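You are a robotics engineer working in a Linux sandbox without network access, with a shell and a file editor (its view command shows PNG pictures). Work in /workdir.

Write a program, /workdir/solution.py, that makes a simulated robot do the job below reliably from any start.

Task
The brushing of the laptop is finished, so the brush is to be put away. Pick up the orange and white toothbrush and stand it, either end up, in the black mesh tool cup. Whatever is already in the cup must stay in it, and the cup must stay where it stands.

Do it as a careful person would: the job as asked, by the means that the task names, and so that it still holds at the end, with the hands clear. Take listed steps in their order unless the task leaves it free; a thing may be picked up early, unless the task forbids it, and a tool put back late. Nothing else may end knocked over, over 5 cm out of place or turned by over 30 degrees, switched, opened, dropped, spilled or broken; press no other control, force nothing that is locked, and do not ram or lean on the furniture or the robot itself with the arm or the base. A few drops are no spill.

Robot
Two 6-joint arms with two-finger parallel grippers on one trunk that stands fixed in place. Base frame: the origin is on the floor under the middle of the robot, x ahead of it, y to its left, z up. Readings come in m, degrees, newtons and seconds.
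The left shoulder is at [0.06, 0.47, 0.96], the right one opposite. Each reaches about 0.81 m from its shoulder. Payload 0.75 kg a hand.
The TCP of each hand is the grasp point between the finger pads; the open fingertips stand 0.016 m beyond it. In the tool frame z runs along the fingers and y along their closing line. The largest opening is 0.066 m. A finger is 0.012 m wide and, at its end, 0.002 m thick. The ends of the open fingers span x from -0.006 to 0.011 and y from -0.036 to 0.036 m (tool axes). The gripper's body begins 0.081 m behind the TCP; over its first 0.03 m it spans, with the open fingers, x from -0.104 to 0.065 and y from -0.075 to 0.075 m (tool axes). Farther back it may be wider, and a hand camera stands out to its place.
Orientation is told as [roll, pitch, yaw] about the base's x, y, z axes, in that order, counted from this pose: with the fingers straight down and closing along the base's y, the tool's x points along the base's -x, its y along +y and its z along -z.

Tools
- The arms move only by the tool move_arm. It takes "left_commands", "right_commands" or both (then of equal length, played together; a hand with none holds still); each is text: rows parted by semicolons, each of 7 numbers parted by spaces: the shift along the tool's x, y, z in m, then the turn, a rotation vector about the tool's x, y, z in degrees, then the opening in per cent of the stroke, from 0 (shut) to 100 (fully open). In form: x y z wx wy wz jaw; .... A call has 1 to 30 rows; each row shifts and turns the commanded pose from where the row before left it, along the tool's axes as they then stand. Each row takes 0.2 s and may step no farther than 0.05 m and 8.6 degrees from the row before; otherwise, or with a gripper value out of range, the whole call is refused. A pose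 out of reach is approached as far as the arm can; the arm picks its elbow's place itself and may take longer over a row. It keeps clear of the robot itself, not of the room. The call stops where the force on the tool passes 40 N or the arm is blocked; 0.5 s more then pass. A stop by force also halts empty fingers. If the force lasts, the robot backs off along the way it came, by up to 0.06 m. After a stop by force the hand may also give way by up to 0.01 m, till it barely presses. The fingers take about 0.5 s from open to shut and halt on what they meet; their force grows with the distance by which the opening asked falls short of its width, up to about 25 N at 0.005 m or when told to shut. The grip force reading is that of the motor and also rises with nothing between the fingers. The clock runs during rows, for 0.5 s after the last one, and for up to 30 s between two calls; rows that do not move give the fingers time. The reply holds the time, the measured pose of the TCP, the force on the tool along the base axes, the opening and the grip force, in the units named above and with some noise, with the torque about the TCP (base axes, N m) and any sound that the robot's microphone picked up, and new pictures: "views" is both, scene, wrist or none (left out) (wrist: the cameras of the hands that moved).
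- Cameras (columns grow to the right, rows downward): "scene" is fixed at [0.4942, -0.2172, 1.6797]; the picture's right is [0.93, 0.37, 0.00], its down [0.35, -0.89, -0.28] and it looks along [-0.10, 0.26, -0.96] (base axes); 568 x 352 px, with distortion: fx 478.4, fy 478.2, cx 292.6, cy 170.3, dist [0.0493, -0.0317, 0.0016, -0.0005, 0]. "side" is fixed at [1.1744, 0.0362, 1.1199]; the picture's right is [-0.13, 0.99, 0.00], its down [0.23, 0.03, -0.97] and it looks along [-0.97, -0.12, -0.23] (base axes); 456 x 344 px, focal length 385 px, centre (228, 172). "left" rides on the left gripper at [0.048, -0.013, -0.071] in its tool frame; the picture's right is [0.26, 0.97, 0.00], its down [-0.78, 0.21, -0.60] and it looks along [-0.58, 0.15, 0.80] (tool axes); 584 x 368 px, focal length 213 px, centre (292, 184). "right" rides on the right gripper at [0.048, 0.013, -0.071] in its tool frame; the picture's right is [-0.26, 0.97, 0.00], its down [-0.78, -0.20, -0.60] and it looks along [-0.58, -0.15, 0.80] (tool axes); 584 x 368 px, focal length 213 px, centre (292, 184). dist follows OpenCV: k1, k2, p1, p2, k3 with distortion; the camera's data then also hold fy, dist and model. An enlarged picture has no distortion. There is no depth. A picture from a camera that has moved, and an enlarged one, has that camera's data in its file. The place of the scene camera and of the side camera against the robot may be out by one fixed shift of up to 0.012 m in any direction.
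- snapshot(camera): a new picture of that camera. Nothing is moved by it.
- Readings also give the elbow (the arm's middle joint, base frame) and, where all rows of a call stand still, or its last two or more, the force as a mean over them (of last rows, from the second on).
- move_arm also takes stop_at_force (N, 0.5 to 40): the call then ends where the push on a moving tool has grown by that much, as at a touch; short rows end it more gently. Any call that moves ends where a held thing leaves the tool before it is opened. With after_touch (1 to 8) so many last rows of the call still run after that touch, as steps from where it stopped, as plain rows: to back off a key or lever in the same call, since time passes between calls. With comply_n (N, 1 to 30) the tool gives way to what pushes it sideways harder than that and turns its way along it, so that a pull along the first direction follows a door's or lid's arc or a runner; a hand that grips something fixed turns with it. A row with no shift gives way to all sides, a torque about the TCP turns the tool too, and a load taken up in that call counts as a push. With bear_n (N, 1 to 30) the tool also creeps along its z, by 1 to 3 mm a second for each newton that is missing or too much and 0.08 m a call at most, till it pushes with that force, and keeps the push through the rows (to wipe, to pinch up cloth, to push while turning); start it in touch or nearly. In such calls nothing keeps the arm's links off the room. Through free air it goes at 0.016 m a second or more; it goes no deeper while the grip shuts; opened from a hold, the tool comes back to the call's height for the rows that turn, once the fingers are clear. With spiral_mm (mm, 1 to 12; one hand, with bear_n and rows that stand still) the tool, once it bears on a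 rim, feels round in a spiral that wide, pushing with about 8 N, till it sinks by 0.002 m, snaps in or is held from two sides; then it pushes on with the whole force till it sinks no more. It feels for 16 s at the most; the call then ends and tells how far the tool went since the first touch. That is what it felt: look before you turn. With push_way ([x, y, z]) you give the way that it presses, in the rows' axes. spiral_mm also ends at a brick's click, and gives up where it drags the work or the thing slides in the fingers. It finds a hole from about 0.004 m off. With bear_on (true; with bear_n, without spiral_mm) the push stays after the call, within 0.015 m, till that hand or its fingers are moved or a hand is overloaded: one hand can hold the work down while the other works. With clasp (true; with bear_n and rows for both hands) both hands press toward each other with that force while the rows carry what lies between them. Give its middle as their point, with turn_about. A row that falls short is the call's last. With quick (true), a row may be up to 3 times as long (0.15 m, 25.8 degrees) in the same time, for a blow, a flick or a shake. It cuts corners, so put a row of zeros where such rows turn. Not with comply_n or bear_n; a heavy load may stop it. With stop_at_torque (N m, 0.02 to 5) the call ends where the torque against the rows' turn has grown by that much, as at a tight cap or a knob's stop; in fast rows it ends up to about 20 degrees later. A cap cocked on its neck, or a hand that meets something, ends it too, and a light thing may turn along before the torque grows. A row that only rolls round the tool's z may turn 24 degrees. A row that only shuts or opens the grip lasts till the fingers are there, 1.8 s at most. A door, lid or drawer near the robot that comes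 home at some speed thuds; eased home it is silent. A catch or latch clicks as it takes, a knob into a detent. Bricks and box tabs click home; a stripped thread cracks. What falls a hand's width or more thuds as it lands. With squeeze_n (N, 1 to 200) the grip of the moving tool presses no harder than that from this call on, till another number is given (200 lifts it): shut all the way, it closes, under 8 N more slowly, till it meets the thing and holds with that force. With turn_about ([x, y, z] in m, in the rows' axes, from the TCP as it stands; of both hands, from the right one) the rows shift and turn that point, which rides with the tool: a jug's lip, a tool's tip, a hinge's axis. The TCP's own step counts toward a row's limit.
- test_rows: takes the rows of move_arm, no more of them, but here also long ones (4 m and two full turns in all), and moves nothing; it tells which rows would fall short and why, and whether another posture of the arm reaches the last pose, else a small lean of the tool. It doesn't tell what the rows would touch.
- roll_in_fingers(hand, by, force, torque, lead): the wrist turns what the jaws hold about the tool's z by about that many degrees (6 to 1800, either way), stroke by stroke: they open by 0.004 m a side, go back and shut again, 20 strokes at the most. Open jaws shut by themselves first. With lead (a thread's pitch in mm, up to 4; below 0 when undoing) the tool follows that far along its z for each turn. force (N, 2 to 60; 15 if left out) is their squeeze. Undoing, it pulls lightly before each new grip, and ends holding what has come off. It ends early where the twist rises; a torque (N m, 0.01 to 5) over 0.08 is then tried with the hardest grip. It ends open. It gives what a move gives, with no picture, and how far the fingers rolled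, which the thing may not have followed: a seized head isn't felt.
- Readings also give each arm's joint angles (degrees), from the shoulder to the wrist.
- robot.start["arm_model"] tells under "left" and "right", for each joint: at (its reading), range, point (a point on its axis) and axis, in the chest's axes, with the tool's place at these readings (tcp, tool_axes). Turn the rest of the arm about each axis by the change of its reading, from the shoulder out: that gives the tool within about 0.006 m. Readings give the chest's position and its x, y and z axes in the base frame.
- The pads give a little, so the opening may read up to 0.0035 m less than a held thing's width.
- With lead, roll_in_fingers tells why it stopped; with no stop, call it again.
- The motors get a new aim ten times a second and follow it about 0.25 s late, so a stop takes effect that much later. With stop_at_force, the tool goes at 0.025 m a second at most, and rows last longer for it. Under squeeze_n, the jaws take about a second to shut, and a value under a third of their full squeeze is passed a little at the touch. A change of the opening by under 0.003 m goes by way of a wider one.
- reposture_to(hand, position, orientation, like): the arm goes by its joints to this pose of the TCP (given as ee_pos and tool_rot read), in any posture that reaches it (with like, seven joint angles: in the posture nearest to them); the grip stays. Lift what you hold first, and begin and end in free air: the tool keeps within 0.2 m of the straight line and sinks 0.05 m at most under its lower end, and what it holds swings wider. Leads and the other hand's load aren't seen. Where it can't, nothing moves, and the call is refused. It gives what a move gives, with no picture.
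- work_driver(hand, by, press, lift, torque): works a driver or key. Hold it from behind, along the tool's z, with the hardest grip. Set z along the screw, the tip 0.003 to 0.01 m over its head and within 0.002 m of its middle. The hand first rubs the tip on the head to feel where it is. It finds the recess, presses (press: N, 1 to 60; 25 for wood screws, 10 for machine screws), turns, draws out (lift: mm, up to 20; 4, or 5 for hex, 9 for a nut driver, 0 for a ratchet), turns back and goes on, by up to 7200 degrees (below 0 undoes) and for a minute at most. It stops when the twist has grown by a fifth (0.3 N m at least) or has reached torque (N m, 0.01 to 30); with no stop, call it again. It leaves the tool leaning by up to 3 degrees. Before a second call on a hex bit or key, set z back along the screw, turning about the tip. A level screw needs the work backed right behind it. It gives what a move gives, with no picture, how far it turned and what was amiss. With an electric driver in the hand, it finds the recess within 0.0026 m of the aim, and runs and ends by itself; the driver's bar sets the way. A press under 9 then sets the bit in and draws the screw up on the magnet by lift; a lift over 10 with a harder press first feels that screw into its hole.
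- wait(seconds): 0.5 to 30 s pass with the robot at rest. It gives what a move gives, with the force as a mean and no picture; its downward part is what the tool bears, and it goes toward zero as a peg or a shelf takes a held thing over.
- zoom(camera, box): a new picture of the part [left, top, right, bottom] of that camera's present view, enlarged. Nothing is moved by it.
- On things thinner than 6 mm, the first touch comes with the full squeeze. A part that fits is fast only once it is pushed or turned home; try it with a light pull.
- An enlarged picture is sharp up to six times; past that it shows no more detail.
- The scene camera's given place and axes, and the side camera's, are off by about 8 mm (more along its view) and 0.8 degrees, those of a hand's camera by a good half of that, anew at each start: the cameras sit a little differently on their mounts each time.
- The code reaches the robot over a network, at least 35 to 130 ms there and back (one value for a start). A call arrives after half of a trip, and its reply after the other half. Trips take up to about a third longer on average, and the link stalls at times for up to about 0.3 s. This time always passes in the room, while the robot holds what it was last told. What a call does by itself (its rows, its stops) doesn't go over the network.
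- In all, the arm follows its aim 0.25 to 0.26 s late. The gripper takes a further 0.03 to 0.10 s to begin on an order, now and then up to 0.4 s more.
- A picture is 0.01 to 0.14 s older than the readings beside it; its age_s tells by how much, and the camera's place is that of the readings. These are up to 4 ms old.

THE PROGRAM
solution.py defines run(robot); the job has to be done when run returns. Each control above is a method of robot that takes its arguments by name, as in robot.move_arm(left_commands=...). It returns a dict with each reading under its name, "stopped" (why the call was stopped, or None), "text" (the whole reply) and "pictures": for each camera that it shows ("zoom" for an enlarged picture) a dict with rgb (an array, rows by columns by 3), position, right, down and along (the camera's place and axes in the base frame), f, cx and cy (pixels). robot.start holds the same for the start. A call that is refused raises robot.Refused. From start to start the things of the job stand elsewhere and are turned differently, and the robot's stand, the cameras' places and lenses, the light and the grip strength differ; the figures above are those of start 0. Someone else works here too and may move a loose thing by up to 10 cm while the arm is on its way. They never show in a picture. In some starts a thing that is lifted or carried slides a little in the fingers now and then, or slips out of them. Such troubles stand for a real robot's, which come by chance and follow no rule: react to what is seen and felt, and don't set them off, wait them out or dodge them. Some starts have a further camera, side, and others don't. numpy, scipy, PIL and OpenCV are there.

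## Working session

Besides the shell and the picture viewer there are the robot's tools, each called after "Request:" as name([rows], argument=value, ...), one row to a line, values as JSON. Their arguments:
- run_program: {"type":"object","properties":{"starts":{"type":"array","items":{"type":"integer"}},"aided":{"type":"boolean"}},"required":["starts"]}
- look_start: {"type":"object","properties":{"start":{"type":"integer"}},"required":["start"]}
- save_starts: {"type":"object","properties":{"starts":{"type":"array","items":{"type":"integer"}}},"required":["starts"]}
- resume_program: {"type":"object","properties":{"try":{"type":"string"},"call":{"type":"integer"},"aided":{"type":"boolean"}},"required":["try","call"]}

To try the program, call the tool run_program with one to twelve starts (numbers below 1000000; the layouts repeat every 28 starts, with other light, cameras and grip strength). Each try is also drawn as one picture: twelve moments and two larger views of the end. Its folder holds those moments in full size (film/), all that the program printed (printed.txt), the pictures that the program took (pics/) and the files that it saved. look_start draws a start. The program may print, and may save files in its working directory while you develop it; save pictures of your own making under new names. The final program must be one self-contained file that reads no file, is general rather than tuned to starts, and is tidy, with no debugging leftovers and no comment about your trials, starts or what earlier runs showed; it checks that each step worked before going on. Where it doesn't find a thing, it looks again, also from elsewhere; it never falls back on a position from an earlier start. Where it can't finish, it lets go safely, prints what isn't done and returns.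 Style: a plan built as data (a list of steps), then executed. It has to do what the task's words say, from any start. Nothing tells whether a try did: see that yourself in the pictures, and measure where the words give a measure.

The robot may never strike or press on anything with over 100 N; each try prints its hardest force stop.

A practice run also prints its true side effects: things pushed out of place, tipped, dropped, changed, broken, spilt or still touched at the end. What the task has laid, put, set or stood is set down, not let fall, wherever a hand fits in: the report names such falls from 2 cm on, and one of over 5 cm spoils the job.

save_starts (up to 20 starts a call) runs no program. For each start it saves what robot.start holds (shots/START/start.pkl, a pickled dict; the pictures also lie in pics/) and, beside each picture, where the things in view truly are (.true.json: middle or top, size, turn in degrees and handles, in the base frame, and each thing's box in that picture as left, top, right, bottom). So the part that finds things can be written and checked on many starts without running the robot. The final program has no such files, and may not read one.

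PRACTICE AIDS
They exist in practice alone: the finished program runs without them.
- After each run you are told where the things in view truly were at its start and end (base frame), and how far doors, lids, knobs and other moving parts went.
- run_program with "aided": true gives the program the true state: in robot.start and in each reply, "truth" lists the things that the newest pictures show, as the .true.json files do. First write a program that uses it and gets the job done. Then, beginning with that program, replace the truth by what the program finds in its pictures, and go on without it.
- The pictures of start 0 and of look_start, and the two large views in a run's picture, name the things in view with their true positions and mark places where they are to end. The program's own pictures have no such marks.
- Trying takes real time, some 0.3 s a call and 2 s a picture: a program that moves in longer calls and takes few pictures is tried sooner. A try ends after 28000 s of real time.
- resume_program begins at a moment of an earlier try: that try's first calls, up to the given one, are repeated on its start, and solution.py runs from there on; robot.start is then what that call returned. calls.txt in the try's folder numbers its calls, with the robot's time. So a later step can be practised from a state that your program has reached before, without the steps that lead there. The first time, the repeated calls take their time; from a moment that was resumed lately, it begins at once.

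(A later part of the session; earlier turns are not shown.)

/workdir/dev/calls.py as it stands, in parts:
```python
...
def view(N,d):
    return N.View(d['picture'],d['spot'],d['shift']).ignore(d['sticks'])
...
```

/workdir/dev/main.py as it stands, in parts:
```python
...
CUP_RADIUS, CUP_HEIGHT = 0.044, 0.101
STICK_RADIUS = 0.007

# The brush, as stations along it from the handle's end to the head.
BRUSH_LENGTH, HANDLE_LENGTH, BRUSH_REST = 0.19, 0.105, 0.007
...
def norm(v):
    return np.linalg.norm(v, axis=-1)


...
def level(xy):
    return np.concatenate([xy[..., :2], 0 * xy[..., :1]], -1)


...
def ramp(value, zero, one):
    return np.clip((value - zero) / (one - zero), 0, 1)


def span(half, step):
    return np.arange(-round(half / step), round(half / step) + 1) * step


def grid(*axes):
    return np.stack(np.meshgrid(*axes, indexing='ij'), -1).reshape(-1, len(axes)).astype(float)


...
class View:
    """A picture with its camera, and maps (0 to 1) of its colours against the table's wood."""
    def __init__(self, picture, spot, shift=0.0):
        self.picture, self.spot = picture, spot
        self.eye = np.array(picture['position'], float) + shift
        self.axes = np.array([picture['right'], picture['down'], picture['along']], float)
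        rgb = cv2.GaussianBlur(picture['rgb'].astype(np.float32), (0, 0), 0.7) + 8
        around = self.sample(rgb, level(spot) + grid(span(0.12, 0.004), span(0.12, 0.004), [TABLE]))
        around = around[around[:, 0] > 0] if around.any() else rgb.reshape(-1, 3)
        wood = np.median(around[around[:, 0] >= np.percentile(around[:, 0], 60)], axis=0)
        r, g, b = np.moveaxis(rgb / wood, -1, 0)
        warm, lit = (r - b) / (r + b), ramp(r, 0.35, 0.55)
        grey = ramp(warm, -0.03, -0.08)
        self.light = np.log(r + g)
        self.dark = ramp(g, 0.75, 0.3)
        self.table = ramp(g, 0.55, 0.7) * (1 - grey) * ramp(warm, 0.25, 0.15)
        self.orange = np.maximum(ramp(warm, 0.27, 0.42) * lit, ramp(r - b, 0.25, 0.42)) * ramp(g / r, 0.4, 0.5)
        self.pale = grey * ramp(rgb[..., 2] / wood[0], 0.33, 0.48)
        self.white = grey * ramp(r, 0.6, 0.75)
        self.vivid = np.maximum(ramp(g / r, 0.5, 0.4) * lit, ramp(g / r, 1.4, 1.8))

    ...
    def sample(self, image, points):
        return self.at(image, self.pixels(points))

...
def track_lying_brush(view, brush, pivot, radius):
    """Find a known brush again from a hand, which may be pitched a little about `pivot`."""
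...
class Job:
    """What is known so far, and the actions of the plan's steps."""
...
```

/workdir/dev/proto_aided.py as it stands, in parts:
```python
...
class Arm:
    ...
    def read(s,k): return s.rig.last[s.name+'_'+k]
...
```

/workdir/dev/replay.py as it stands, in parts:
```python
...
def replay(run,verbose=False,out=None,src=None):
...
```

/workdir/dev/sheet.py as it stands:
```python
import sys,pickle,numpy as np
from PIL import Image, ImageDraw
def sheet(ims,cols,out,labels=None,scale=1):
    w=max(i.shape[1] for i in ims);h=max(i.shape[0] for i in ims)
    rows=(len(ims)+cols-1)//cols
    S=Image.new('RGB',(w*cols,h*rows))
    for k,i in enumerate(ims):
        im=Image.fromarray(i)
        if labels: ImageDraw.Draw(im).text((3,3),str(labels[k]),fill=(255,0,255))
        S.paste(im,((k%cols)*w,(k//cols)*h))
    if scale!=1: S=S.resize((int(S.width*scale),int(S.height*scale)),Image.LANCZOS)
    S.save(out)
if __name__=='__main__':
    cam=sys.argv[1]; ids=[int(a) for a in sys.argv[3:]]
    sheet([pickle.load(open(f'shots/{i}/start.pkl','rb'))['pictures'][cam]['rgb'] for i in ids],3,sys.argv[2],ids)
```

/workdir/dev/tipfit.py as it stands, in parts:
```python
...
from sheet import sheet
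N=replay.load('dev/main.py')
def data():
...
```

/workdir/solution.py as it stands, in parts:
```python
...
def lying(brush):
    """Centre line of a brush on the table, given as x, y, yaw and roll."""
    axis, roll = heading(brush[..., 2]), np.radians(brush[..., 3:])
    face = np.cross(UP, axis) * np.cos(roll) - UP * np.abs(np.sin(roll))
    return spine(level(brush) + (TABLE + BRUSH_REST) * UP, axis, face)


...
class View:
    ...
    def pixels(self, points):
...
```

```bash
cd /workdir; cat dev/hook.py; cat dev/replay.py; ls runs/012_start4108 runs/012_start4108/pics; cat runs/012_start4108/printed.txt | head -30; WRIST=1 python3 dev/replay.py runs/012_start4108 -v -p /tmp/a.png 2>&1 | head -20
```

```text
_run = run
def run(robot):
    import pickle
    log = []
    class Spy:
        start = robot.start
        Refused = robot.Refused
        def __getattr__(self, name):
            def f(**kw):
                try: r = getattr(robot, name)(**kw)
                except robot.Refused as e:
                    log.append((name, kw, str(e))); raise
                log.append((name, kw, r)); return r
            return f
    try: _run(Spy())
    finally: pickle.dump((robot.start, log), open('log.pkl', 'wb'))
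"""python3 dev/replay.py RUN [-v] [-p out.png] : replay a logged run with its own solution.py"""
import sys,pickle,numpy as np,cv2,importlib.util,os
sys.path.insert(0,'/workdir/dev')
from sheet import sheet
np.set_printoptions(precision=3,suppress=True,linewidth=200)
def load(path):
    src=open(path).read().split('\n_run = run')[0]
    import types
    m=types.ModuleType('sol'); exec(compile(src,path,'exec'),m.__dict__); return m
def thing(r,name):
    for t in r.get('truth',[]) if isinstance(r,dict) else []:
        if t['name']==name: return t
def ends(t):
    """true handle end and head end of the brush (approx)"""
    return t
def replay(run,verbose=False,out=None,src=None):
    start,log=pickle.load(open(run+'/log.pkl','rb'))
    M=load(src or run+'/solution.py')
    st={'i':0,'step':''}; ims=[];labs=[]
    class Refused(Exception): pass
    class End(BaseException): pass
    class R:
        def __getattr__(self,name):
            def f(**kw):
                if st['i']>=len(log): raise End
                n,k,r=log[st['i']]; st['i']+=1
                if n!=name: print('DIVERGED',st['i'],n,name); raise End
                if isinstance(r,str): print(st['i'],'REFUSED',r); raise Refused(r)
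                st['last']=r
                if name=='move_arm':
                    a='left' if 'left_commands' in k else 'right'
                    b=thing(r,'orange toothbrush'); c=thing(r,'mesh tool cup')
                    if verbose or r['stopped']:
                        print(f"{st['i']:3d} {st['step'][:9]:9s} {a[0]} n={k[a+'_commands'].count(';')+1:2d}",np.array(r[a+'_ee_pos'])*1000//1,'F',np.round(r[a+'_ft_force']).astype(int),'w',r[a+'_grip_width'],
                          'B',b and (b['centre'],b['yaw'],b['tilt'],b['foot_top_z'][0]),'C',c and (c['centre'][:2],c['tilt']),r['stopped'] or '',[ (x,r[x]) for x in r if 'sound' in x or 'heard' in x] or '')
                return r
            return f
    robot=R(); R.start=start; R.Refused=Refused
    def draw(view,lines,col):
        im=view.picture['rgb'].copy()
        for line,c in zip(lines,col):
            for u in view.pixels(line): cv2.circle(im,(int(round(u[0])),int(round(u[1]))),1,c,-1)
        return im
    fh=M.find_held_brush
    def find_held(view,pinch,tip,hd,*a,**k):
        sp,stp,m=fh(view,pinch,tip,hd,*a,**k)[:3]
        print(f"   [{st['i']}] held match {m:.2f} dpinch",(sp-pinch)*1000//1,'dtip',(stp-tip)*1000//1,'tip',stp)
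        ims.append(draw(view,[np.linspace(pinch,tip,12),np.linspace(sp,stp,12)],[(0,0,255),(0,255,0)]));labs.append(f"{st['i']} {m:.2f}")
        return sp,stp,m
    M.find_held_brush=find_held
    tl=M.track_lying_brush
    def track(view,brush,pivot,radius):
        b,m=tl(view,brush,pivot,radius)
        print(f"   [{st['i']}] wrist match {m:.2f}",b,'d',(b-brush)[:2]*1000//1)
        if os.environ.get('WRIST'): ims.append(draw(view,[M.lying(brush),M.lying(b)],[(0,0,255),(0,255,0)]));labs.append(f"{st['i']} {m:.2f}")
        return b,m
    M.track_lying_brush=track
    ms=M.match_standing_brush
    def standing(view,cup):
        m=ms(view,cup); print(f"   [{st['i']}] standing {m:.2f}"); ims.append(view.picture['rgb']);labs.append(f"{st['i']} stand {m:.2f}"); return m
    M.match_standing_brush=standing
    def wrap(s):
        def act(job):
            st['step']=s.name; st['job']=job
            r=s.action(job)
            if 'reach' in s.name: print('   grip',job.grip.arm.name,job.grip[1:])
            if 'upright' in s.name or 'lean' in s.name: print('   way',job.way,'axis',M.unit(job.posture@(M.PINCH-job.tip)),'toolz',job.posture[:,2],'shift',job.room.shift)
            return r
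        return s._replace(action=act)
    M.PLAN=[wrap(s) for s in M.PLAN]
    try: M.run(robot)
    except End: pass
    if out and ims:
        ims=[cv2.resize(i,(int(i.shape[1]*368/i.shape[0]),368)) for i in ims]
        sheet(ims,4 if ims[0].shape[1]<400 else 3,out,labs)
    return M,st
if __name__=='__main__':
    a=sys.argv[1:]
    out=a[a.index('-p')+1] if '-p' in a else None
    src=a[a.index('-s')+1] if '-s' in a else None
    replay(a[0],'-v' in a,out,src)
runs/012_start4108:
calls.txt
film
film.png
log.pkl
pics
printed.txt
solution.py

runs/012_start4108/pics:
000_left.json
000_left.png
000_right.json
000_right.png
000_scene.json
000_scene.png
000_side.json
000_side.png
004_scene.json
004_scene.png
005_zoom.json
005_zoom.png
006_zoom.json
006_zoom.png
009_left.json
009_left.png
013_scene.json
013_scene.png
014_zoom.json
014_zoom.png
015_zoom.json
015_zoom.png
018_left.json
018_left.png
019_zoom.json
019_zoom.png
021_left.json
021_left.png
023_left.json
023_left.png
041_zoom.json
041_zoom.png
045_zoom.json
045_zoom.png
049_zoom.json
049_zoom.png
051_zoom.json
051_zoom.png
054_zoom.json
054_zoom.png
078_zoom.json
078_zoom.png
Could not centre the fingers on it: the brush is no longer where it was.
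The toothbrush stands in the cup.
  1 clear the l n=14 [ 278.  331. 1081.] F [ 9 -6  7] w 0.0663 B None C None  
  2 clear the r n=10 [ 280. -329. 1081.] F [10  8  8] w 0.0659 B None C None  
  6 reach for l n=23 [396.   4. 871.] F [-6 14  3] w 0.0359 B None C None  
   grip left (29, False, np.float64(45.0), np.float64(0.0), 55)
   [7] wrist match 0.19 [  0.567  -0.016 171.5     0.   ] d [3. 7.]
Could not centre the fingers on it: the brush is no longer where it was.
  8 clear the l n=13 [333.   7. 959.] F [ 1 -1 -8] w 0.0359 B None C None  
  9 clear the l n=21 [ 280.  330. 1084.] F [10 -6  5] w 0.0359 B None C None  
 13 reach for l n=23 [390.   9. 870.] F [-6 14  3] w 0.0359 B None C None  
   grip left (29, False, np.float64(45.0), np.float64(0.0), 55)
   [14] wrist match 0.63 [  0.551  -0.012 172.5     0.   ] d [-13.  10.]
 16 centre th l n= 6 [432.   1. 835.] F [-8 15  4] w 0.0359 B None C None  
   [17] wrist match 0.68 [  0.548  -0.011 173.      0.   ] d [-3.  1.]
 18 centre th l n= 4 [456.   4. 814.] F [-9 16  5] w 0.0359 B None C None  
   [19] wrist match 0.70 [  0.55   -0.011 171.5     0.   ] d [ 1. -1.]
 20 pinch it  l n= 5 [491.   5. 810.] F [-12  16   6] w 0.0359 B None C None  
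 21 pinch it  l n= 1 [491.   5. 806.] F [-10  15   5] w 0.0359 B None C None  
 22 pinch it  l n= 1 [492.   4. 804.] F [-11  16   4] w 0.0359 B None C None  
 23 pinch it  l n= 1 [493.   4. 801.] F [-6  8  5] w 0.0359 B None C None  
 24 pinch it  l n= 1 [492.   4. 798.] F [-6  8  5] w 0.0359 B None C None  
```

View /tmp/a.png

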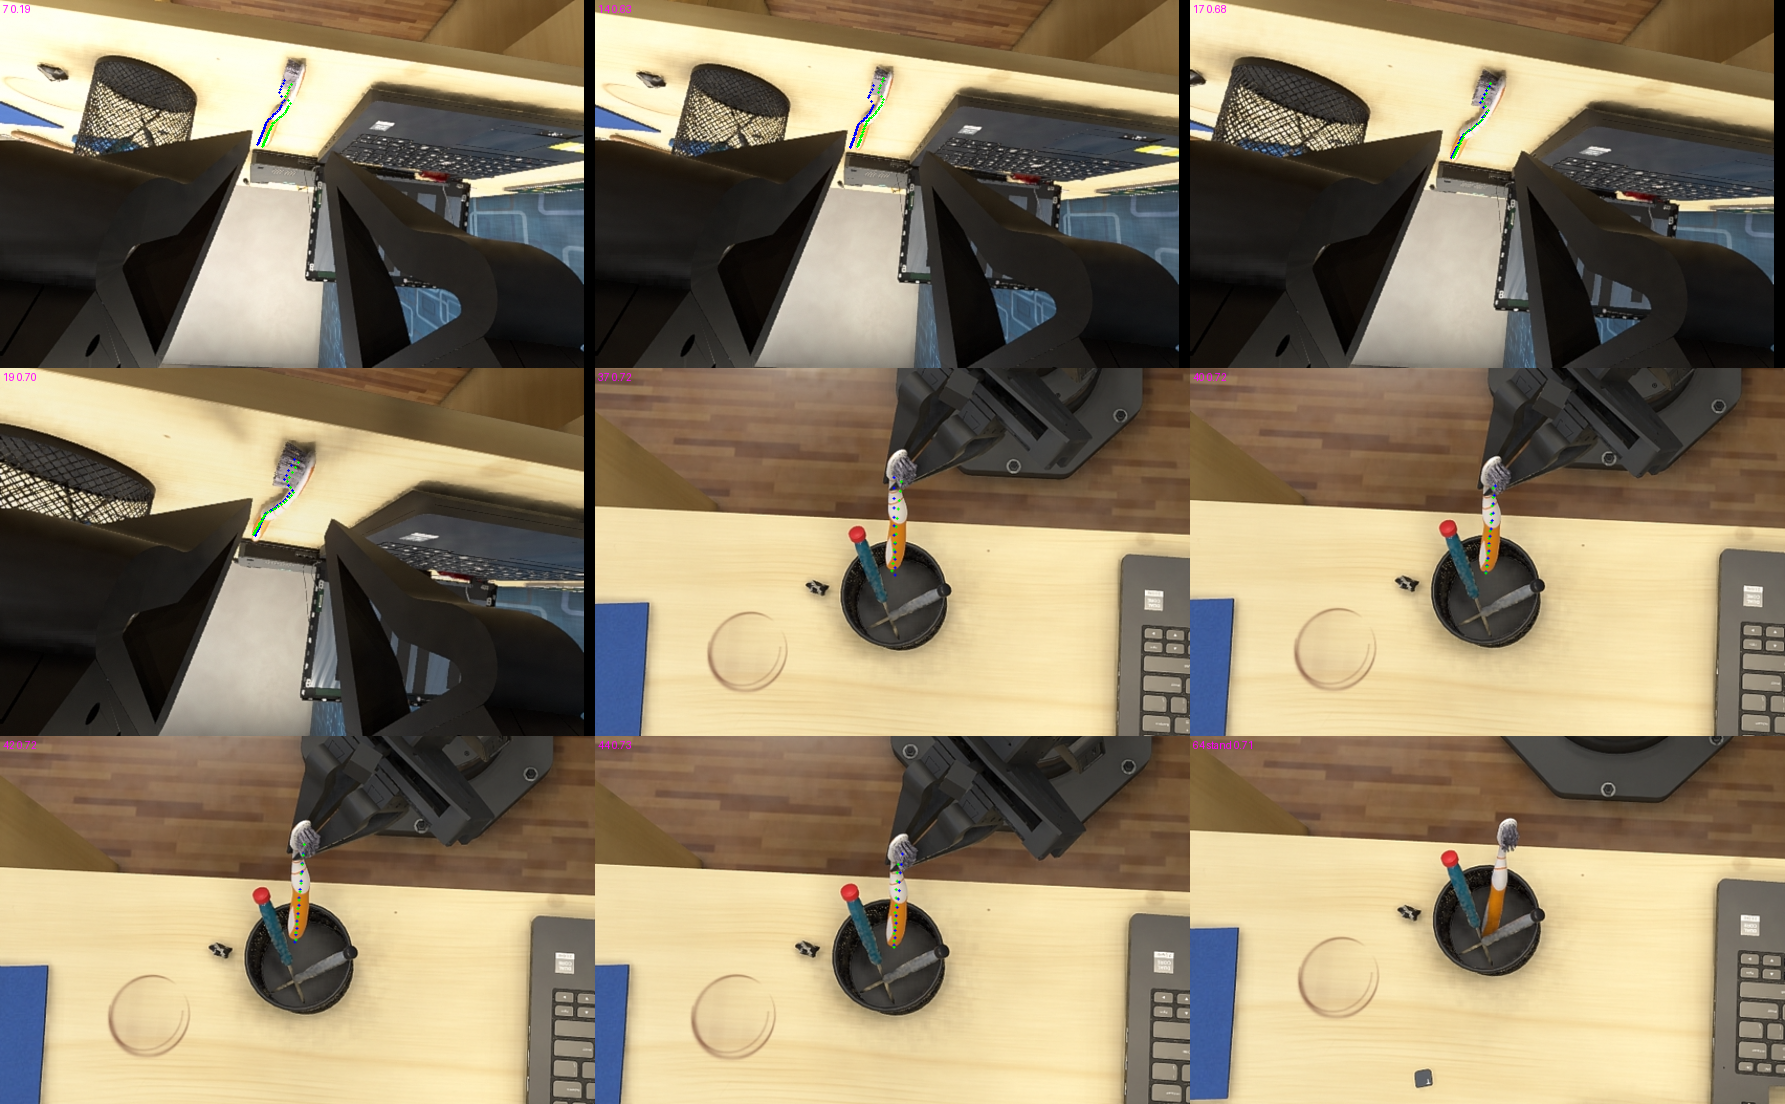

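```bash
cd /workdir; cat > /tmp/w.py <<'E'
import sys,pickle,numpy as np,cv2
sys.path.insert(0,'dev')
import replay
from sheet import sheet
src=open('runs/012_start4108/solution.py').read()
M=None
ims=[]
orig=replay.load
def load(p):
    m=orig(p)
    t=m.track_lying_brush
    def tr(view,brush,pivot,radius):
        b,mt=t(view,brush,pivot,radius)
        if len(ims)<6:
            c=view.pixels(m.lying(b)).mean(0).astype(int)
            crop=lambda im: cv2.resize(im[max(c[1]-70,0):c[1]+60,c[0]-65:c[0]+65],None,fx=4,fy=4,interpolation=cv2.INTER_NEAREST)
            rgb=view.picture['rgb']
            ims.append(crop(rgb)); ims.append(crop(np.uint8(np.dstack([view.orange,view.pale,view.white])*255)))
            im=rgb.copy()
            for u in view.pixels(m.lying(b)): im[int(round(u[1])),int(round(u[0]))]=(0,255,0)
            ims.append(crop(im))
            print(rgb[c[1]-20,c[0]+40], rgb[c[1]-20,c[0]-40],view.eye, view.spot,pivot)
        return b,mt
    m.track_lying_brush=tr
    return m
replay.load=load
replay.replay('runs/012_start4108')
sheet(ims,3,'/tmp/b.png',['']*6)
E
python3 /tmp/w.py | head -12
```

```text
   grip left (29, False, np.float64(45.0), np.float64(0.0), 55)
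[255 254 228] [254 253 222] [ 0.313 -0.002  0.888] [ 0.506 -0.006  0.787] [0.397 0.004 0.871]
   [7] wrist match 0.19 [  0.567  -0.016 171.5     0.   ] d [3. 7.]
Could not centre the fingers on it: the brush is no longer where it was.
   grip left (29, False, np.float64(45.0), np.float64(0.0), 55)
[255 244 200] [255 246 197] [0.307 0.004 0.888] [ 0.506 -0.006  0.787] [0.391 0.009 0.87 ]
   [14] wrist match 0.63 [  0.551  -0.012 172.5     0.   ] d [-13.  10.]
   [17] wrist match 0.68 [  0.548  -0.011 173.      0.   ] d [-3.  1.]
   [19] wrist match 0.70 [  0.55   -0.011 171.5     0.   ] d [ 1. -1.]
   [37] held match 0.72 dpinch [2. 5. 0.] dtip [-4. -3. -2.] tip [ 0.527 -0.142  0.933]
   way [-0.94   0.342  0.   ] axis [-0.283  0.125  0.951] toolz [ 0.637 -0.603 -0.479] shift [ 0.016 -0.006  0.   ]
   [40] held match 0.72 dpinch [ 1. -2.  0.] dtip [ 1. -1. -1.] tip [ 0.53  -0.143  0.902]
```

View /tmp/b.png

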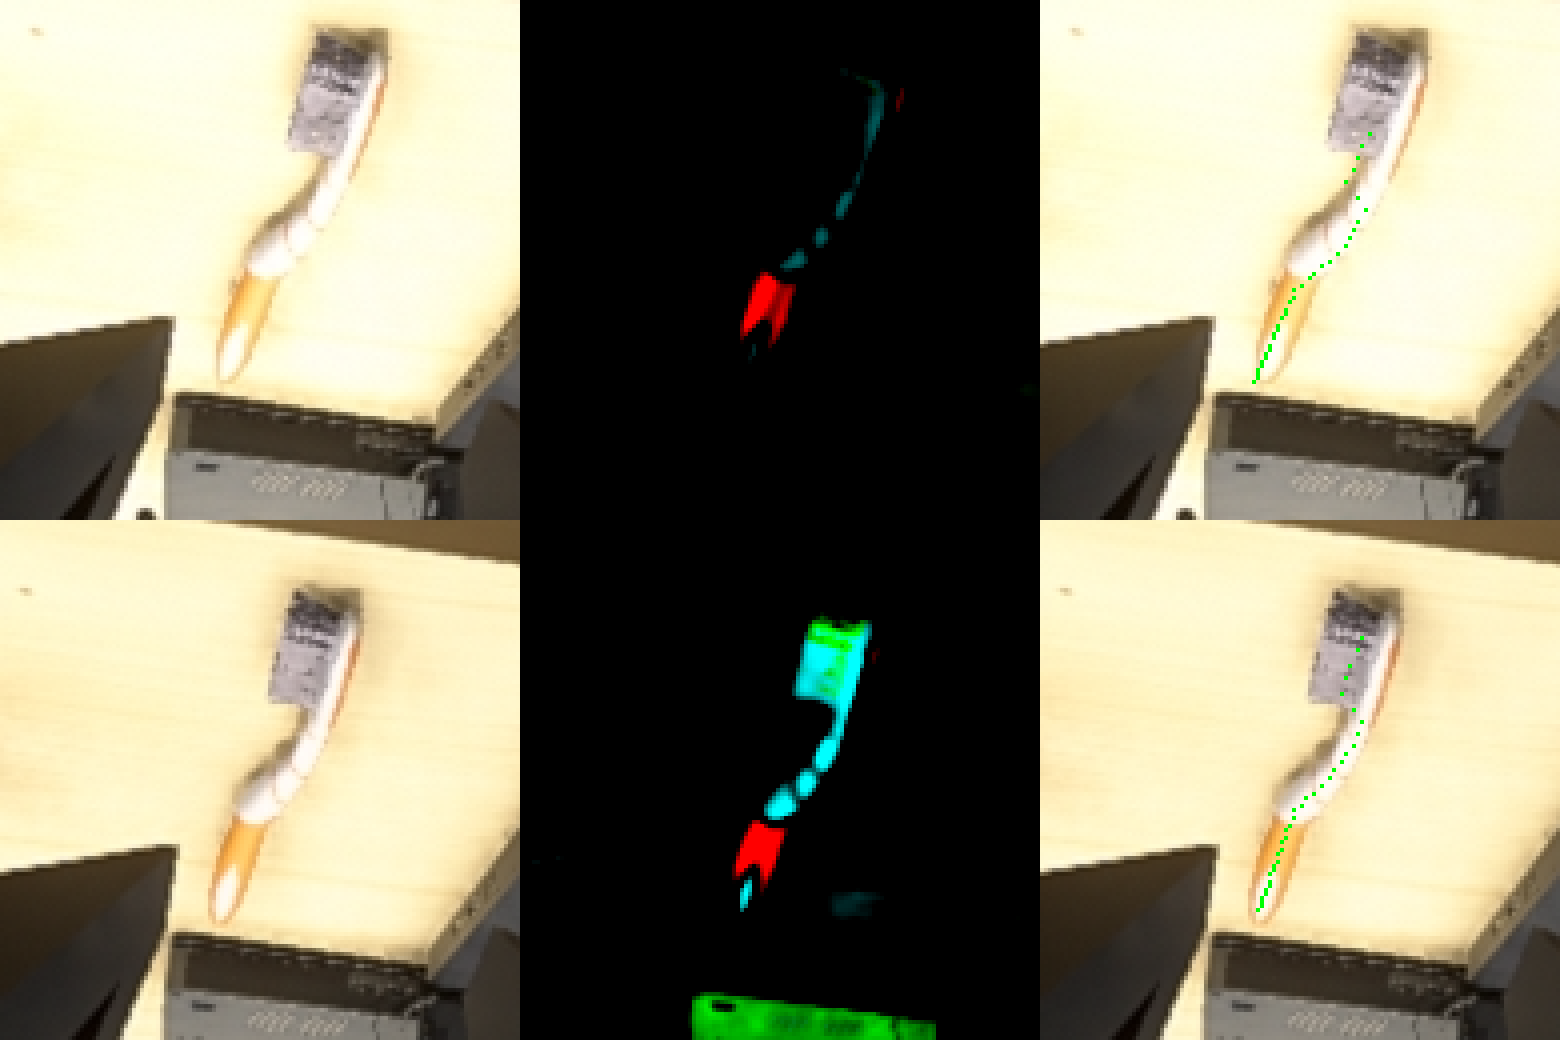

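```bash
cd /workdir; ls runs/*/log.pkl | wc -l; cat > dev/wristset.py <<'E'
"""collect all wrist-fit inputs from logged runs -> /tmp/wrist.pkl"""
import sys,pickle,glob,io,contextlib,numpy as np
sys.path.insert(0,'/workdir/dev')
import replay
out=[]
orig=replay.load
cur=[None]
class Stop(BaseException): pass
def load(p):
    m=orig(p)
    t=m.track_lying_brush
    def tr(view,brush,pivot,radius):
        b,mt=t(view,brush,pivot,radius)
        out.append(dict(run=cur[0],picture=view.picture,spot=view.spot,shift=view.eye-np.array(view.picture['position']),brush=brush,pivot=pivot,radius=radius,fit=b,match=mt))
        return b,mt
    m.track_lying_brush=tr
    def stop(*a,**k): raise Stop
    m.Job.lift=stop
    m.PLAN=[s._replace(action=stop) if 'lift' in s.name else s for s in m.PLAN]
    return m
replay.load=load
for r in sorted(glob.glob('/workdir/runs/*/log.pkl')):
    cur[0]=r.split('/')[-2]
    if cur[0]<'008': continue
    try:
        with contextlib.redirect_stdout(io.StringIO()): replay.replay(r[:-8])
    except Stop: pass
    except Exception as e: print(cur[0],repr(e)[:80])
pickle.dump(out,open('/workdir/dev/wrist.pkl','wb'));print(len(out))
E
time python3 dev/wristset.py
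cat > /tmp/x.py <<'E'
import sys,pickle,numpy as np,cv2
sys.path.insert(0,'/workdir/dev')
import main as M
D=pickle.load(open('/workdir/dev/wrist.pkl','rb'))
last=None
for d in D:
    v=M.View(d['picture'],d['spot'],d['shift'])
    rgb=d['picture']['rgb'].astype(np.float32)
    a=v.sample(rgb,M.level(d['spot'])+M.grid(M.span(0.12,0.004),M.span(0.12,0.004),[M.TABLE])); a=a[a[:,0]>0]
    w=np.median(a[a[:,0]>=np.percentile(a[:,0],60)],0)
    if d['run']!=last: print('\n'+d['run'][4:].ljust(10),end=' ')
    last=d['run']
    print('%3d %3d %3d m%.2f |'%(*w,d['match']),end=' ')
E
python3 /tmp/x.py
```

```text
50
103

start10    254 231 176 m0.13 | 254 233 167 m0.41 | 253 216 153 m0.56 | 248 206 144 m0.66 | 
start2     254 254 214 m0.38 | 250 232 179 m0.71 | 248 230 178 m0.74 | 
start4     243 232 189 m0.68 | 208 192 151 m0.74 | 190 173 136 m0.67 | 
start5     240 228 190 m0.34 | 227 221 194 m0.20 | 252 246 215 m0.20 | 228 223 195 m0.18 | 241 235 205 m0.12 | 243 238 209 m0.20 | 226 221 193 m0.21 | 223 218 191 m0.18 | 
start8     254 248 186 m0.65 | 254 254 199 m0.70 | 254 254 194 m0.79 | 
start9     243 227 172 m0.62 | 236 220 167 m0.63 | 226 210 159 m0.69 | 
start32    247 236 189 m0.65 | 244 226 172 m0.77 | 217 197 149 m0.82 | 
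start33    254 242 187 m0.69 | 250 234 180 m0.70 | 253 236 183 m0.68 | 
start36    226 226 202 m0.46 | 233 227 190 m0.71 | 232 223 184 m0.77 | 
start43    254 232 177 m0.61 | 225 200 151 m0.69 | 231 205 155 m0.75 | 
start55    254 254 219 m0.63 | 254 252 202 m0.71 | 253 238 191 m0.72 | 
start62    254 221 158 m0.69 | 254 251 180 m0.71 | 254 231 166 m0.73 | 
start67    226 220 188 m0.56 | 240 228 181 m0.78 | 219 207 162 m0.80 | 
start73    226 195 140 m0.73 | 218 187 135 m0.74 | 234 201 145 m0.74 | 
start14    254 238 172 m0.74 | 230 209 151 m0.71 | 243 220 159 m0.76 | 
start15    255 254 234 m0.48 | 254 254 198 m0.68 | 254 243 185 m0.72 | 
start16    254 250 199 m0.63 | 254 246 192 m0.74 | 254 254 203 m0.67 | 
start17    237 222 174 m0.65 | 236 221 174 m0.69 | 239 223 176 m0.74 | 
start18    240 232 187 m0.71 | 250 240 191 m0.73 | 254 251 199 m0.73 | 
start36    226 226 203 m0.45 | 233 227 190 m0.72 | 233 224 184 m0.77 | 
start15    255 254 221 m0.49 | 254 250 193 m0.70 | 254 244 188 m0.74 | 
start19    229 228 194 m0.54 | 203 202 171 m0.65 | 218 216 182 m0.74 | 
start20    254 254 203 m0.71 | 243 224 167 m0.83 | 249 230 170 m0.81 | 
start36    239 239 216 m0.44 | 224 218 183 m0.67 | 231 222 184 m0.75 | 
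start1001  255 254 221 m0.58 | 248 227 179 m0.77 | 246 225 177 m0.79 | 
start2022  225 218 173 m0.69 | 221 215 169 m0.69 | 209 203 161 m0.73 | 
start3047  243 228 193 m0.59 | 235 220 184 m0.72 | 217 203 168 m0.76 | 
start4108  255 253 224 m0.19 | 254 246 201 m0.63 | 249 238 193 m0.68 | 243 232 187 m0.70 | 
start5133  247 240 202 m0.73 | 216 206 169 m0.77 | 207 196 160 m0.82 | 
start6194  235 220 173 m0.68 | 254 239 191 m0.68 | 245 228 180 m0.72 | 
start7219  217 209 168 m0.66 | 214 206 166 m0.74 | 216 208 168 m0.78 | 
start8240  254 253 200 m0.61 | 254 254 237 m0.52 | 254 254 219 m0.63 | 
real	1m4.896s
user	1m3.755s
sys	0m4.087s
```

```bash
cd /workdir; cat > dev/wristeval.py <<'E'
import sys,pickle,numpy as np,cv2,importlib
sys.path.insert(0,'/workdir/dev')
from sheet import sheet
M=importlib.import_module(sys.argv[1] if len(sys.argv)>1 else 'main')
D=pickle.load(open('/workdir/dev/wrist.pkl','rb'))
R=[]
for d in D:
    v=M.View(d['picture'],d['spot'],d['shift'])
    b,m=M.track_lying_brush(v,d['brush'],d['pivot'],d['radius'])
    R.append((m,d,v,b))
ms=np.array([r[0] for r in R]); print('match pct',np.percentile(ms,[0,5,10,25,50]).round(2))
print('shift vs logged (good ones) mm',np.percentile([1000*np.linalg.norm((r[3]-r[1]['fit'])[:2]) for r in R if r[1]['match']>.5],[50,90,100]).round(1))
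ims=[];labs=[]
for m,d,v,b in sorted(R,key=lambda r:r[0])[:10]:
    c=v.pixels(M.lying(b)).mean(0).astype(int)
    pad=lambda im:np.pad(im,((100,100),(100,100),(0,0)))
    crop=lambda im: cv2.resize(pad(im)[c[1]+30:c[1]+160,c[0]+35:c[0]+165],None,fx=2.4,fy=2.4,interpolation=cv2.INTER_NEAREST)
    im=v.picture['rgb'].copy(); mp=np.uint8(np.dstack([v.orange,v.pale,v.pale*0])*255)
    for u in v.pixels(M.lying(b)):
        if 0<=u[0]<583 and 0<=u[1]<367: mp[int(round(u[1])),int(round(u[0]))]=(255,255,255)
    ims+=[crop(im),crop(mp)]; labs+=[d['run'],'%.2f'%m]
sheet(ims,6,'/tmp/b.png',labs)
E
python3 dev/wristeval.py
```

```text
match pct [0.19 0.49 0.58 0.67 0.71]
shift vs logged (good ones) mm [0.  0.2 7.6]
```

View /tmp/b.png

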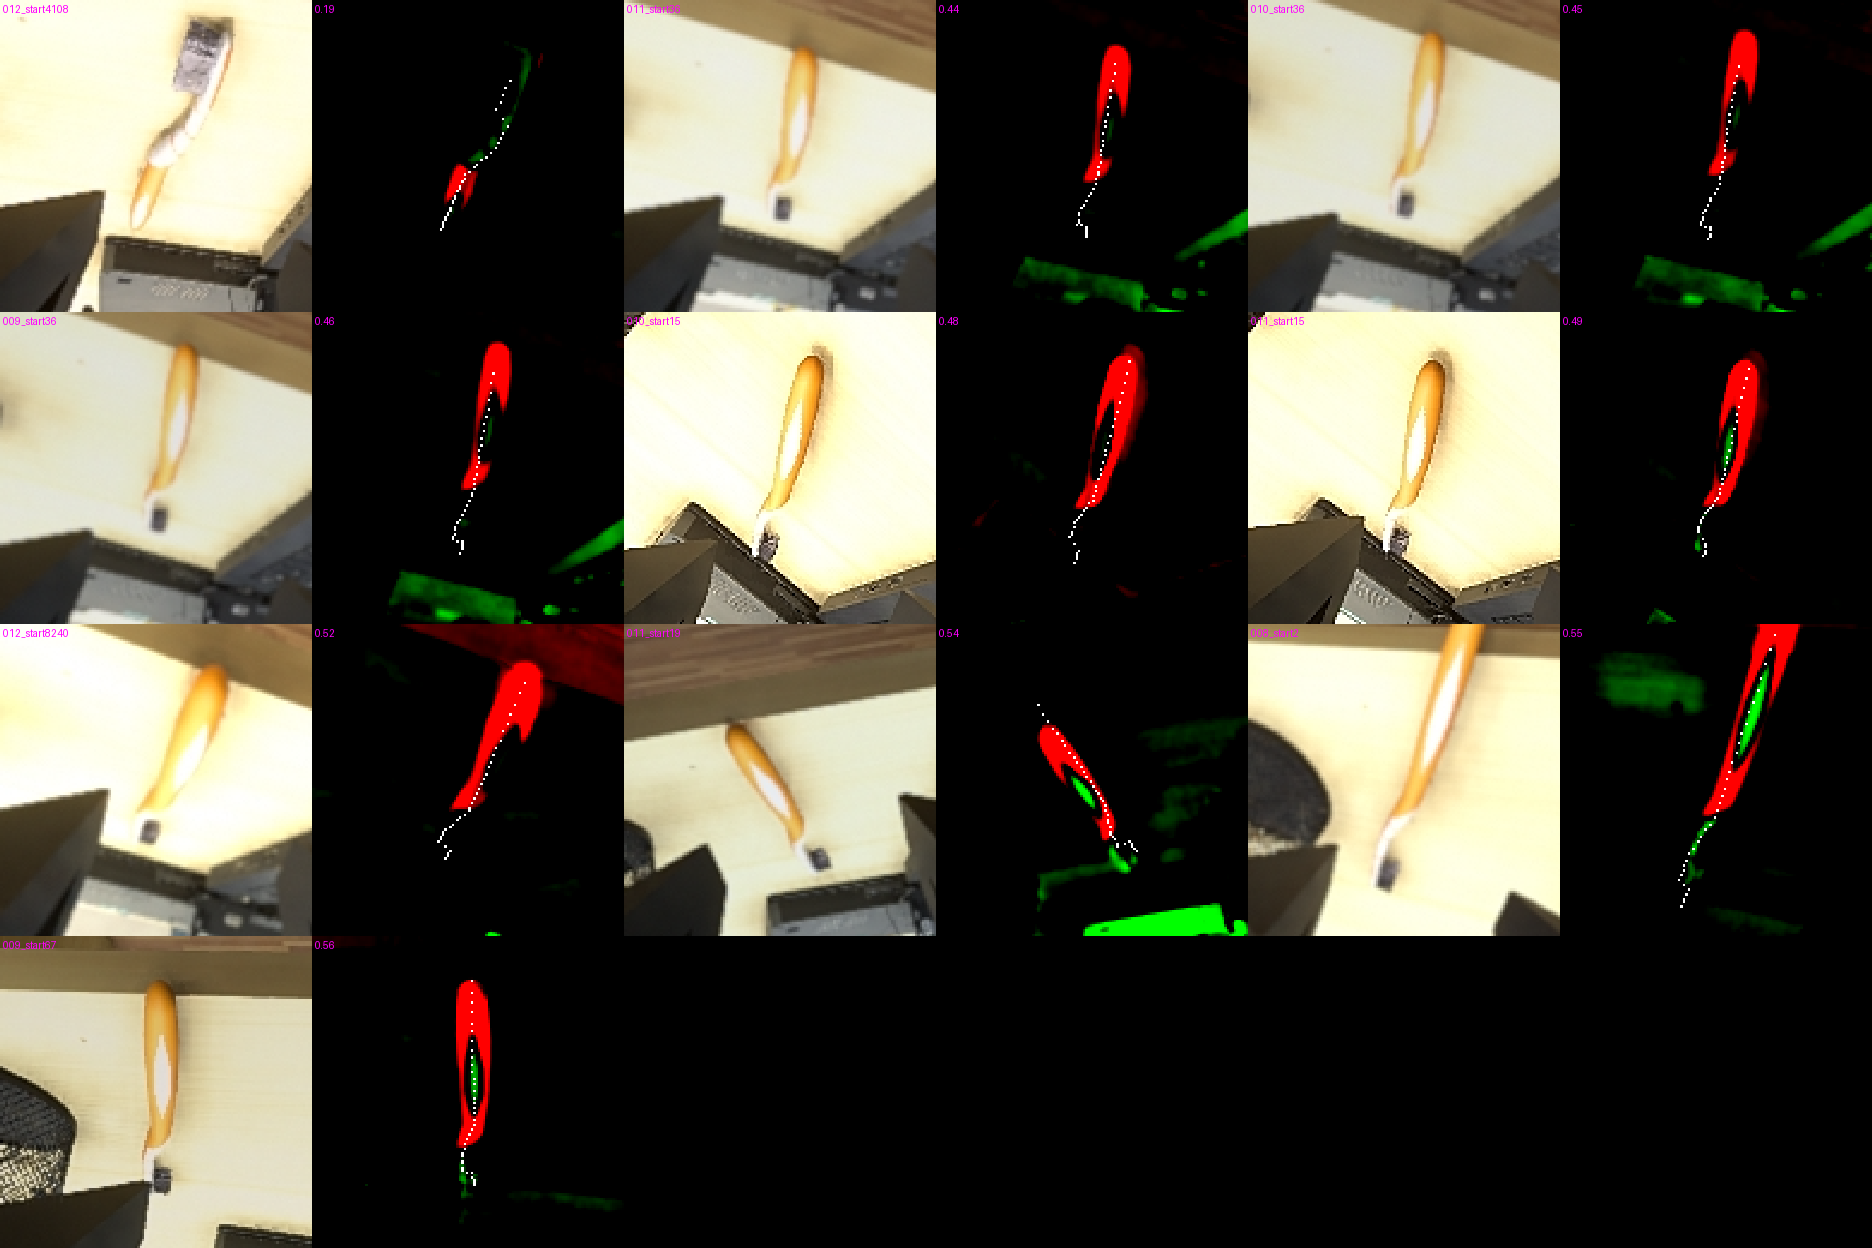

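```bash
cd /workdir; cp dev/main.py dev/main_v3.py; python3 - <<'E'
s=open('dev/main.py').read()
old="""        warm, lit = (r - b) / (r + b), ramp(r, 0.35, 0.55)
        grey = ramp(warm, -0.03, -0.08)
"""
new="""        # Overexposed wood shows less warmth than it has: too little against white, and less than in its shadows.
        lost = np.clip(WOOD_WARMTH - (wood[0] - wood[2]) / (wood[0] + wood[2]), 0, 0.08)
        warm, lit = (r - b) / (r + b) - lost * ramp(r, 0.99, 0.9), ramp(r, 0.35, 0.55)
        grey = ramp(warm, -0.03 + 0.15 * lost, -0.08 + 0.5 * lost)
"""
assert old in s
s=s.replace(old,new).replace("STICK_RADIUS = 0.007\n","STICK_RADIUS = 0.007\nWOOD_WARMTH = 0.115                          # red less blue, over their sum, at the least\n")
open('dev/main.py','w').write(s)
E
python3 dev/wristeval.py
cat > /tmp/y.py <<'E'
import sys,pickle,numpy as np,glob,cv2
from PIL import Image
sys.path.insert(0,'/workdir/dev')
import main as M
W=[]
for f in sorted(glob.glob('/workdir/shots/*/start.pkl')):
    p=pickle.load(open(f,'rb'))['pictures']['scene']
    v=M.View(p,M.WORK_AREA); rgb=p['rgb'].astype(np.float32)+8
    a=v.sample(rgb,M.level(M.WORK_AREA)+M.grid(M.span(0.12,0.004),M.span(0.12,0.004),[M.TABLE])); a=a[a[:,0]>0]
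    w=np.median(a[a[:,0]>=np.percentile(a[:,0],60)],0); W.append((w[0]-w[2])/(w[0]+w[2]))
print(np.sort(W).round(3))
E
python3 /tmp/y.py
```

```text
match pct [0.51 0.54 0.61 0.67 0.71]
shift vs logged (good ones) mm [0.  1.3 7.6]
[0.042 0.075 0.08  0.083 0.086 0.091 0.092 0.092 0.095 0.096 0.099 0.1
 0.101 0.107 0.107 0.111 0.124 0.129 0.133 0.133 0.134 0.138 0.141 0.142
 0.145 0.145 0.147 0.15  0.155 0.157 0.158 0.161 0.163 0.163 0.168 0.18
 0.183 0.194 0.198 0.207]
```

View /tmp/b.png

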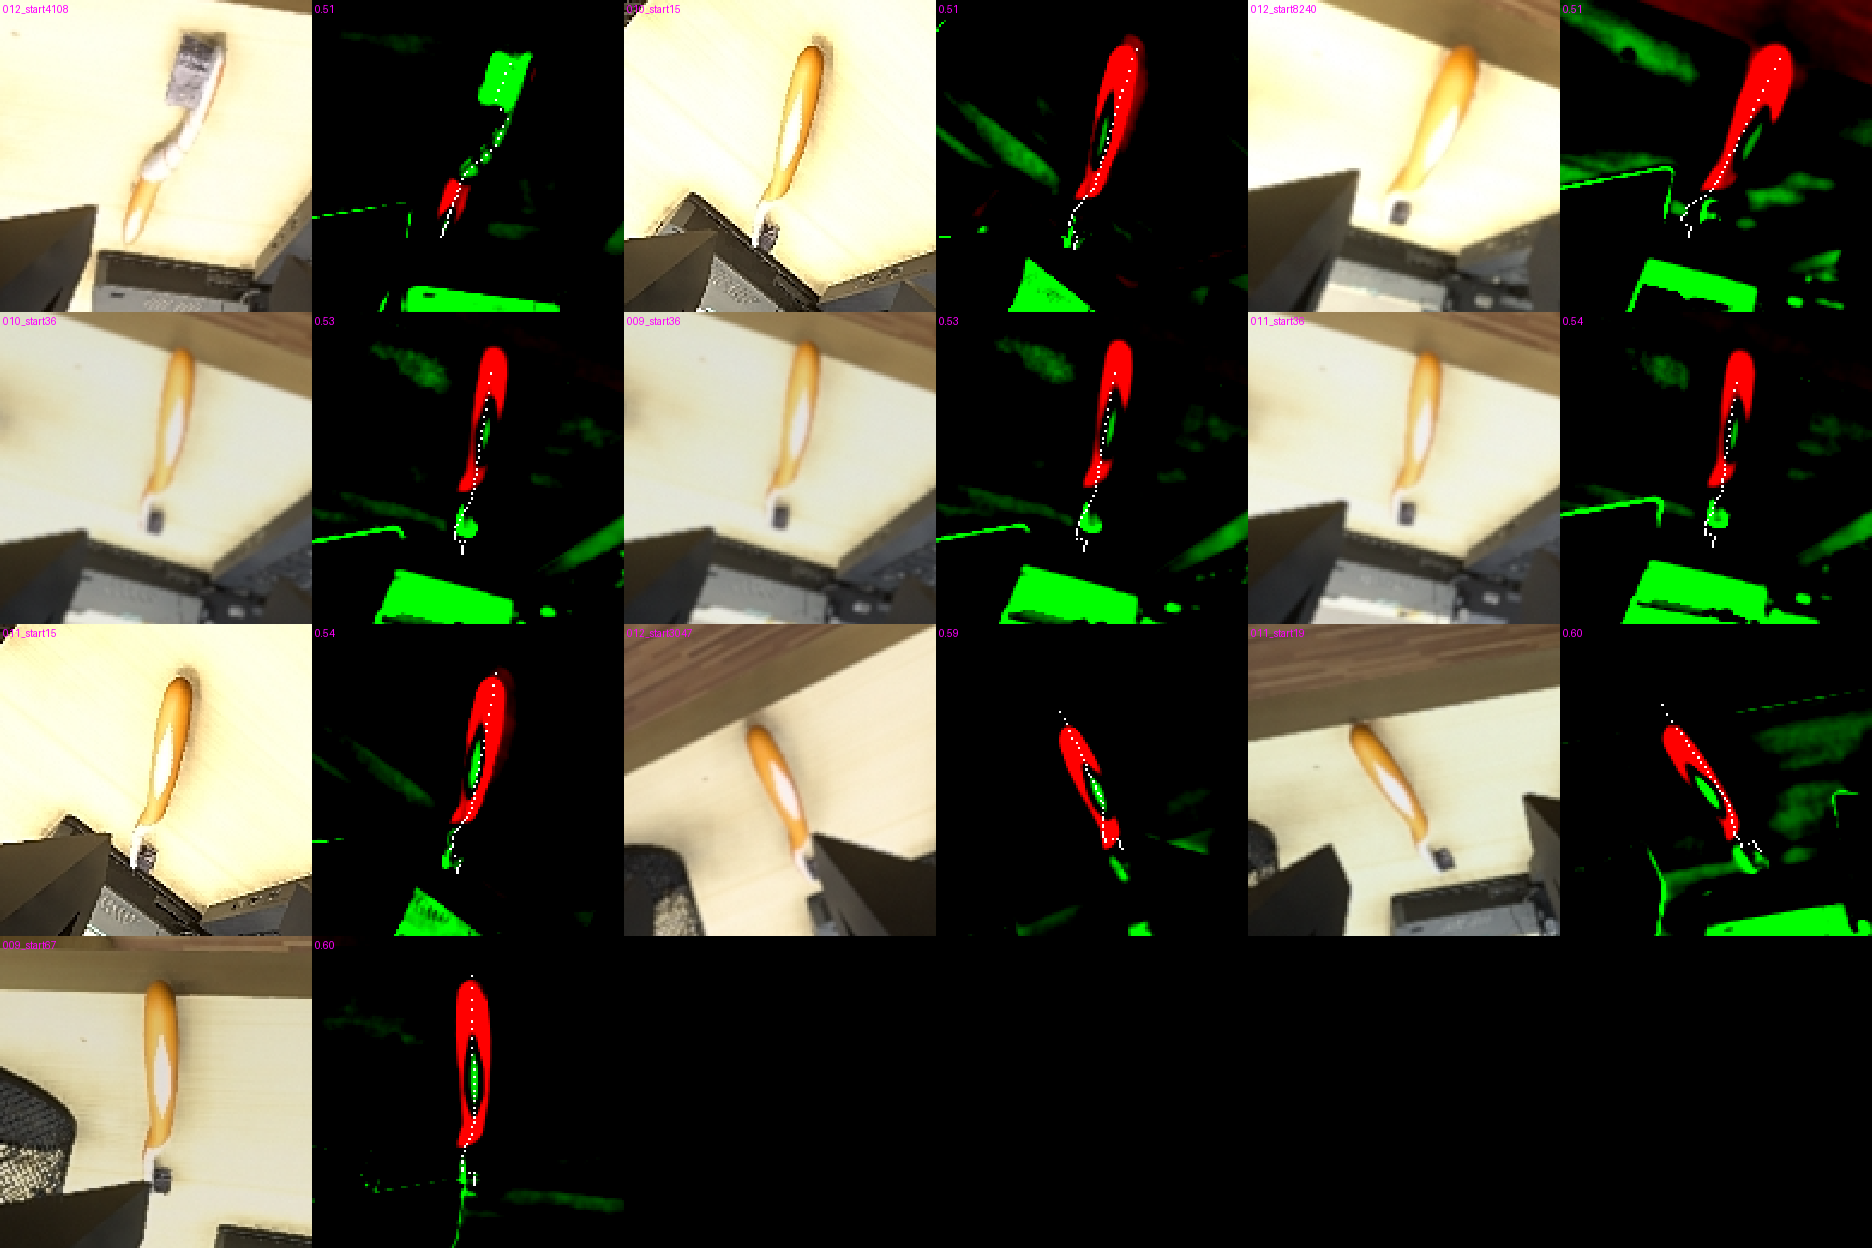

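```bash
cd /workdir; cat > /tmp/y.py <<'E'
import sys,pickle,numpy as np,glob,cv2
sys.path.insert(0,'/workdir/dev')
import main as M, main_v3 as O
from sheet import sheet
W=[]
for f in sorted(glob.glob('/workdir/shots/*/start.pkl')):
    p=pickle.load(open(f,'rb'))['pictures']['scene']
    v=M.View(p,M.WORK_AREA); rgb=p['rgb'].astype(np.float32)+8
    a=v.sample(rgb,M.level(M.WORK_AREA)+M.grid(M.span(0.12,0.004),M.span(0.12,0.004),[M.TABLE])); a=a[a[:,0]>0]
    w=np.median(a[a[:,0]>=np.percentile(a[:,0],60)],0); W.append(((w[0]-w[2])/(w[0]+w[2]),w-8,f,p))
W.sort(key=lambda x:x[0]); ims=[];labs=[]
for w,c,f,p in W[:12]: print(round(w,3),c.round(),f.split('/')[-2])
for w,c,f,p in W[:4]:
    ims.append(p['rgb']);labs.append(f.split('/')[-2])
    for m in (O,M):
        v=m.View(p,M.WORK_AREA); ims.append(np.uint8(np.dstack([v.orange,v.pale,v.table])*255));labs.append('')
sheet(ims,3,'/tmp/b.png',labs)
E
python3 /tmp/y.py
```

```text
0.042 [235. 239. 216.] 39
0.075 [255. 255. 218.] 16
0.08 [253. 245. 215.] 28
0.083 [240. 236. 202.] 5
0.086 [238. 239. 199.] 18
0.091 [255. 248. 211.] 27
0.092 [246. 242. 203.] 34
0.092 [248. 245. 205.] 31
0.095 [235. 231. 193.] 36
0.096 [242. 237. 198.] 19
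0.099 [255. 255. 207.] 0
0.1 [238. 240. 194.] 17
```

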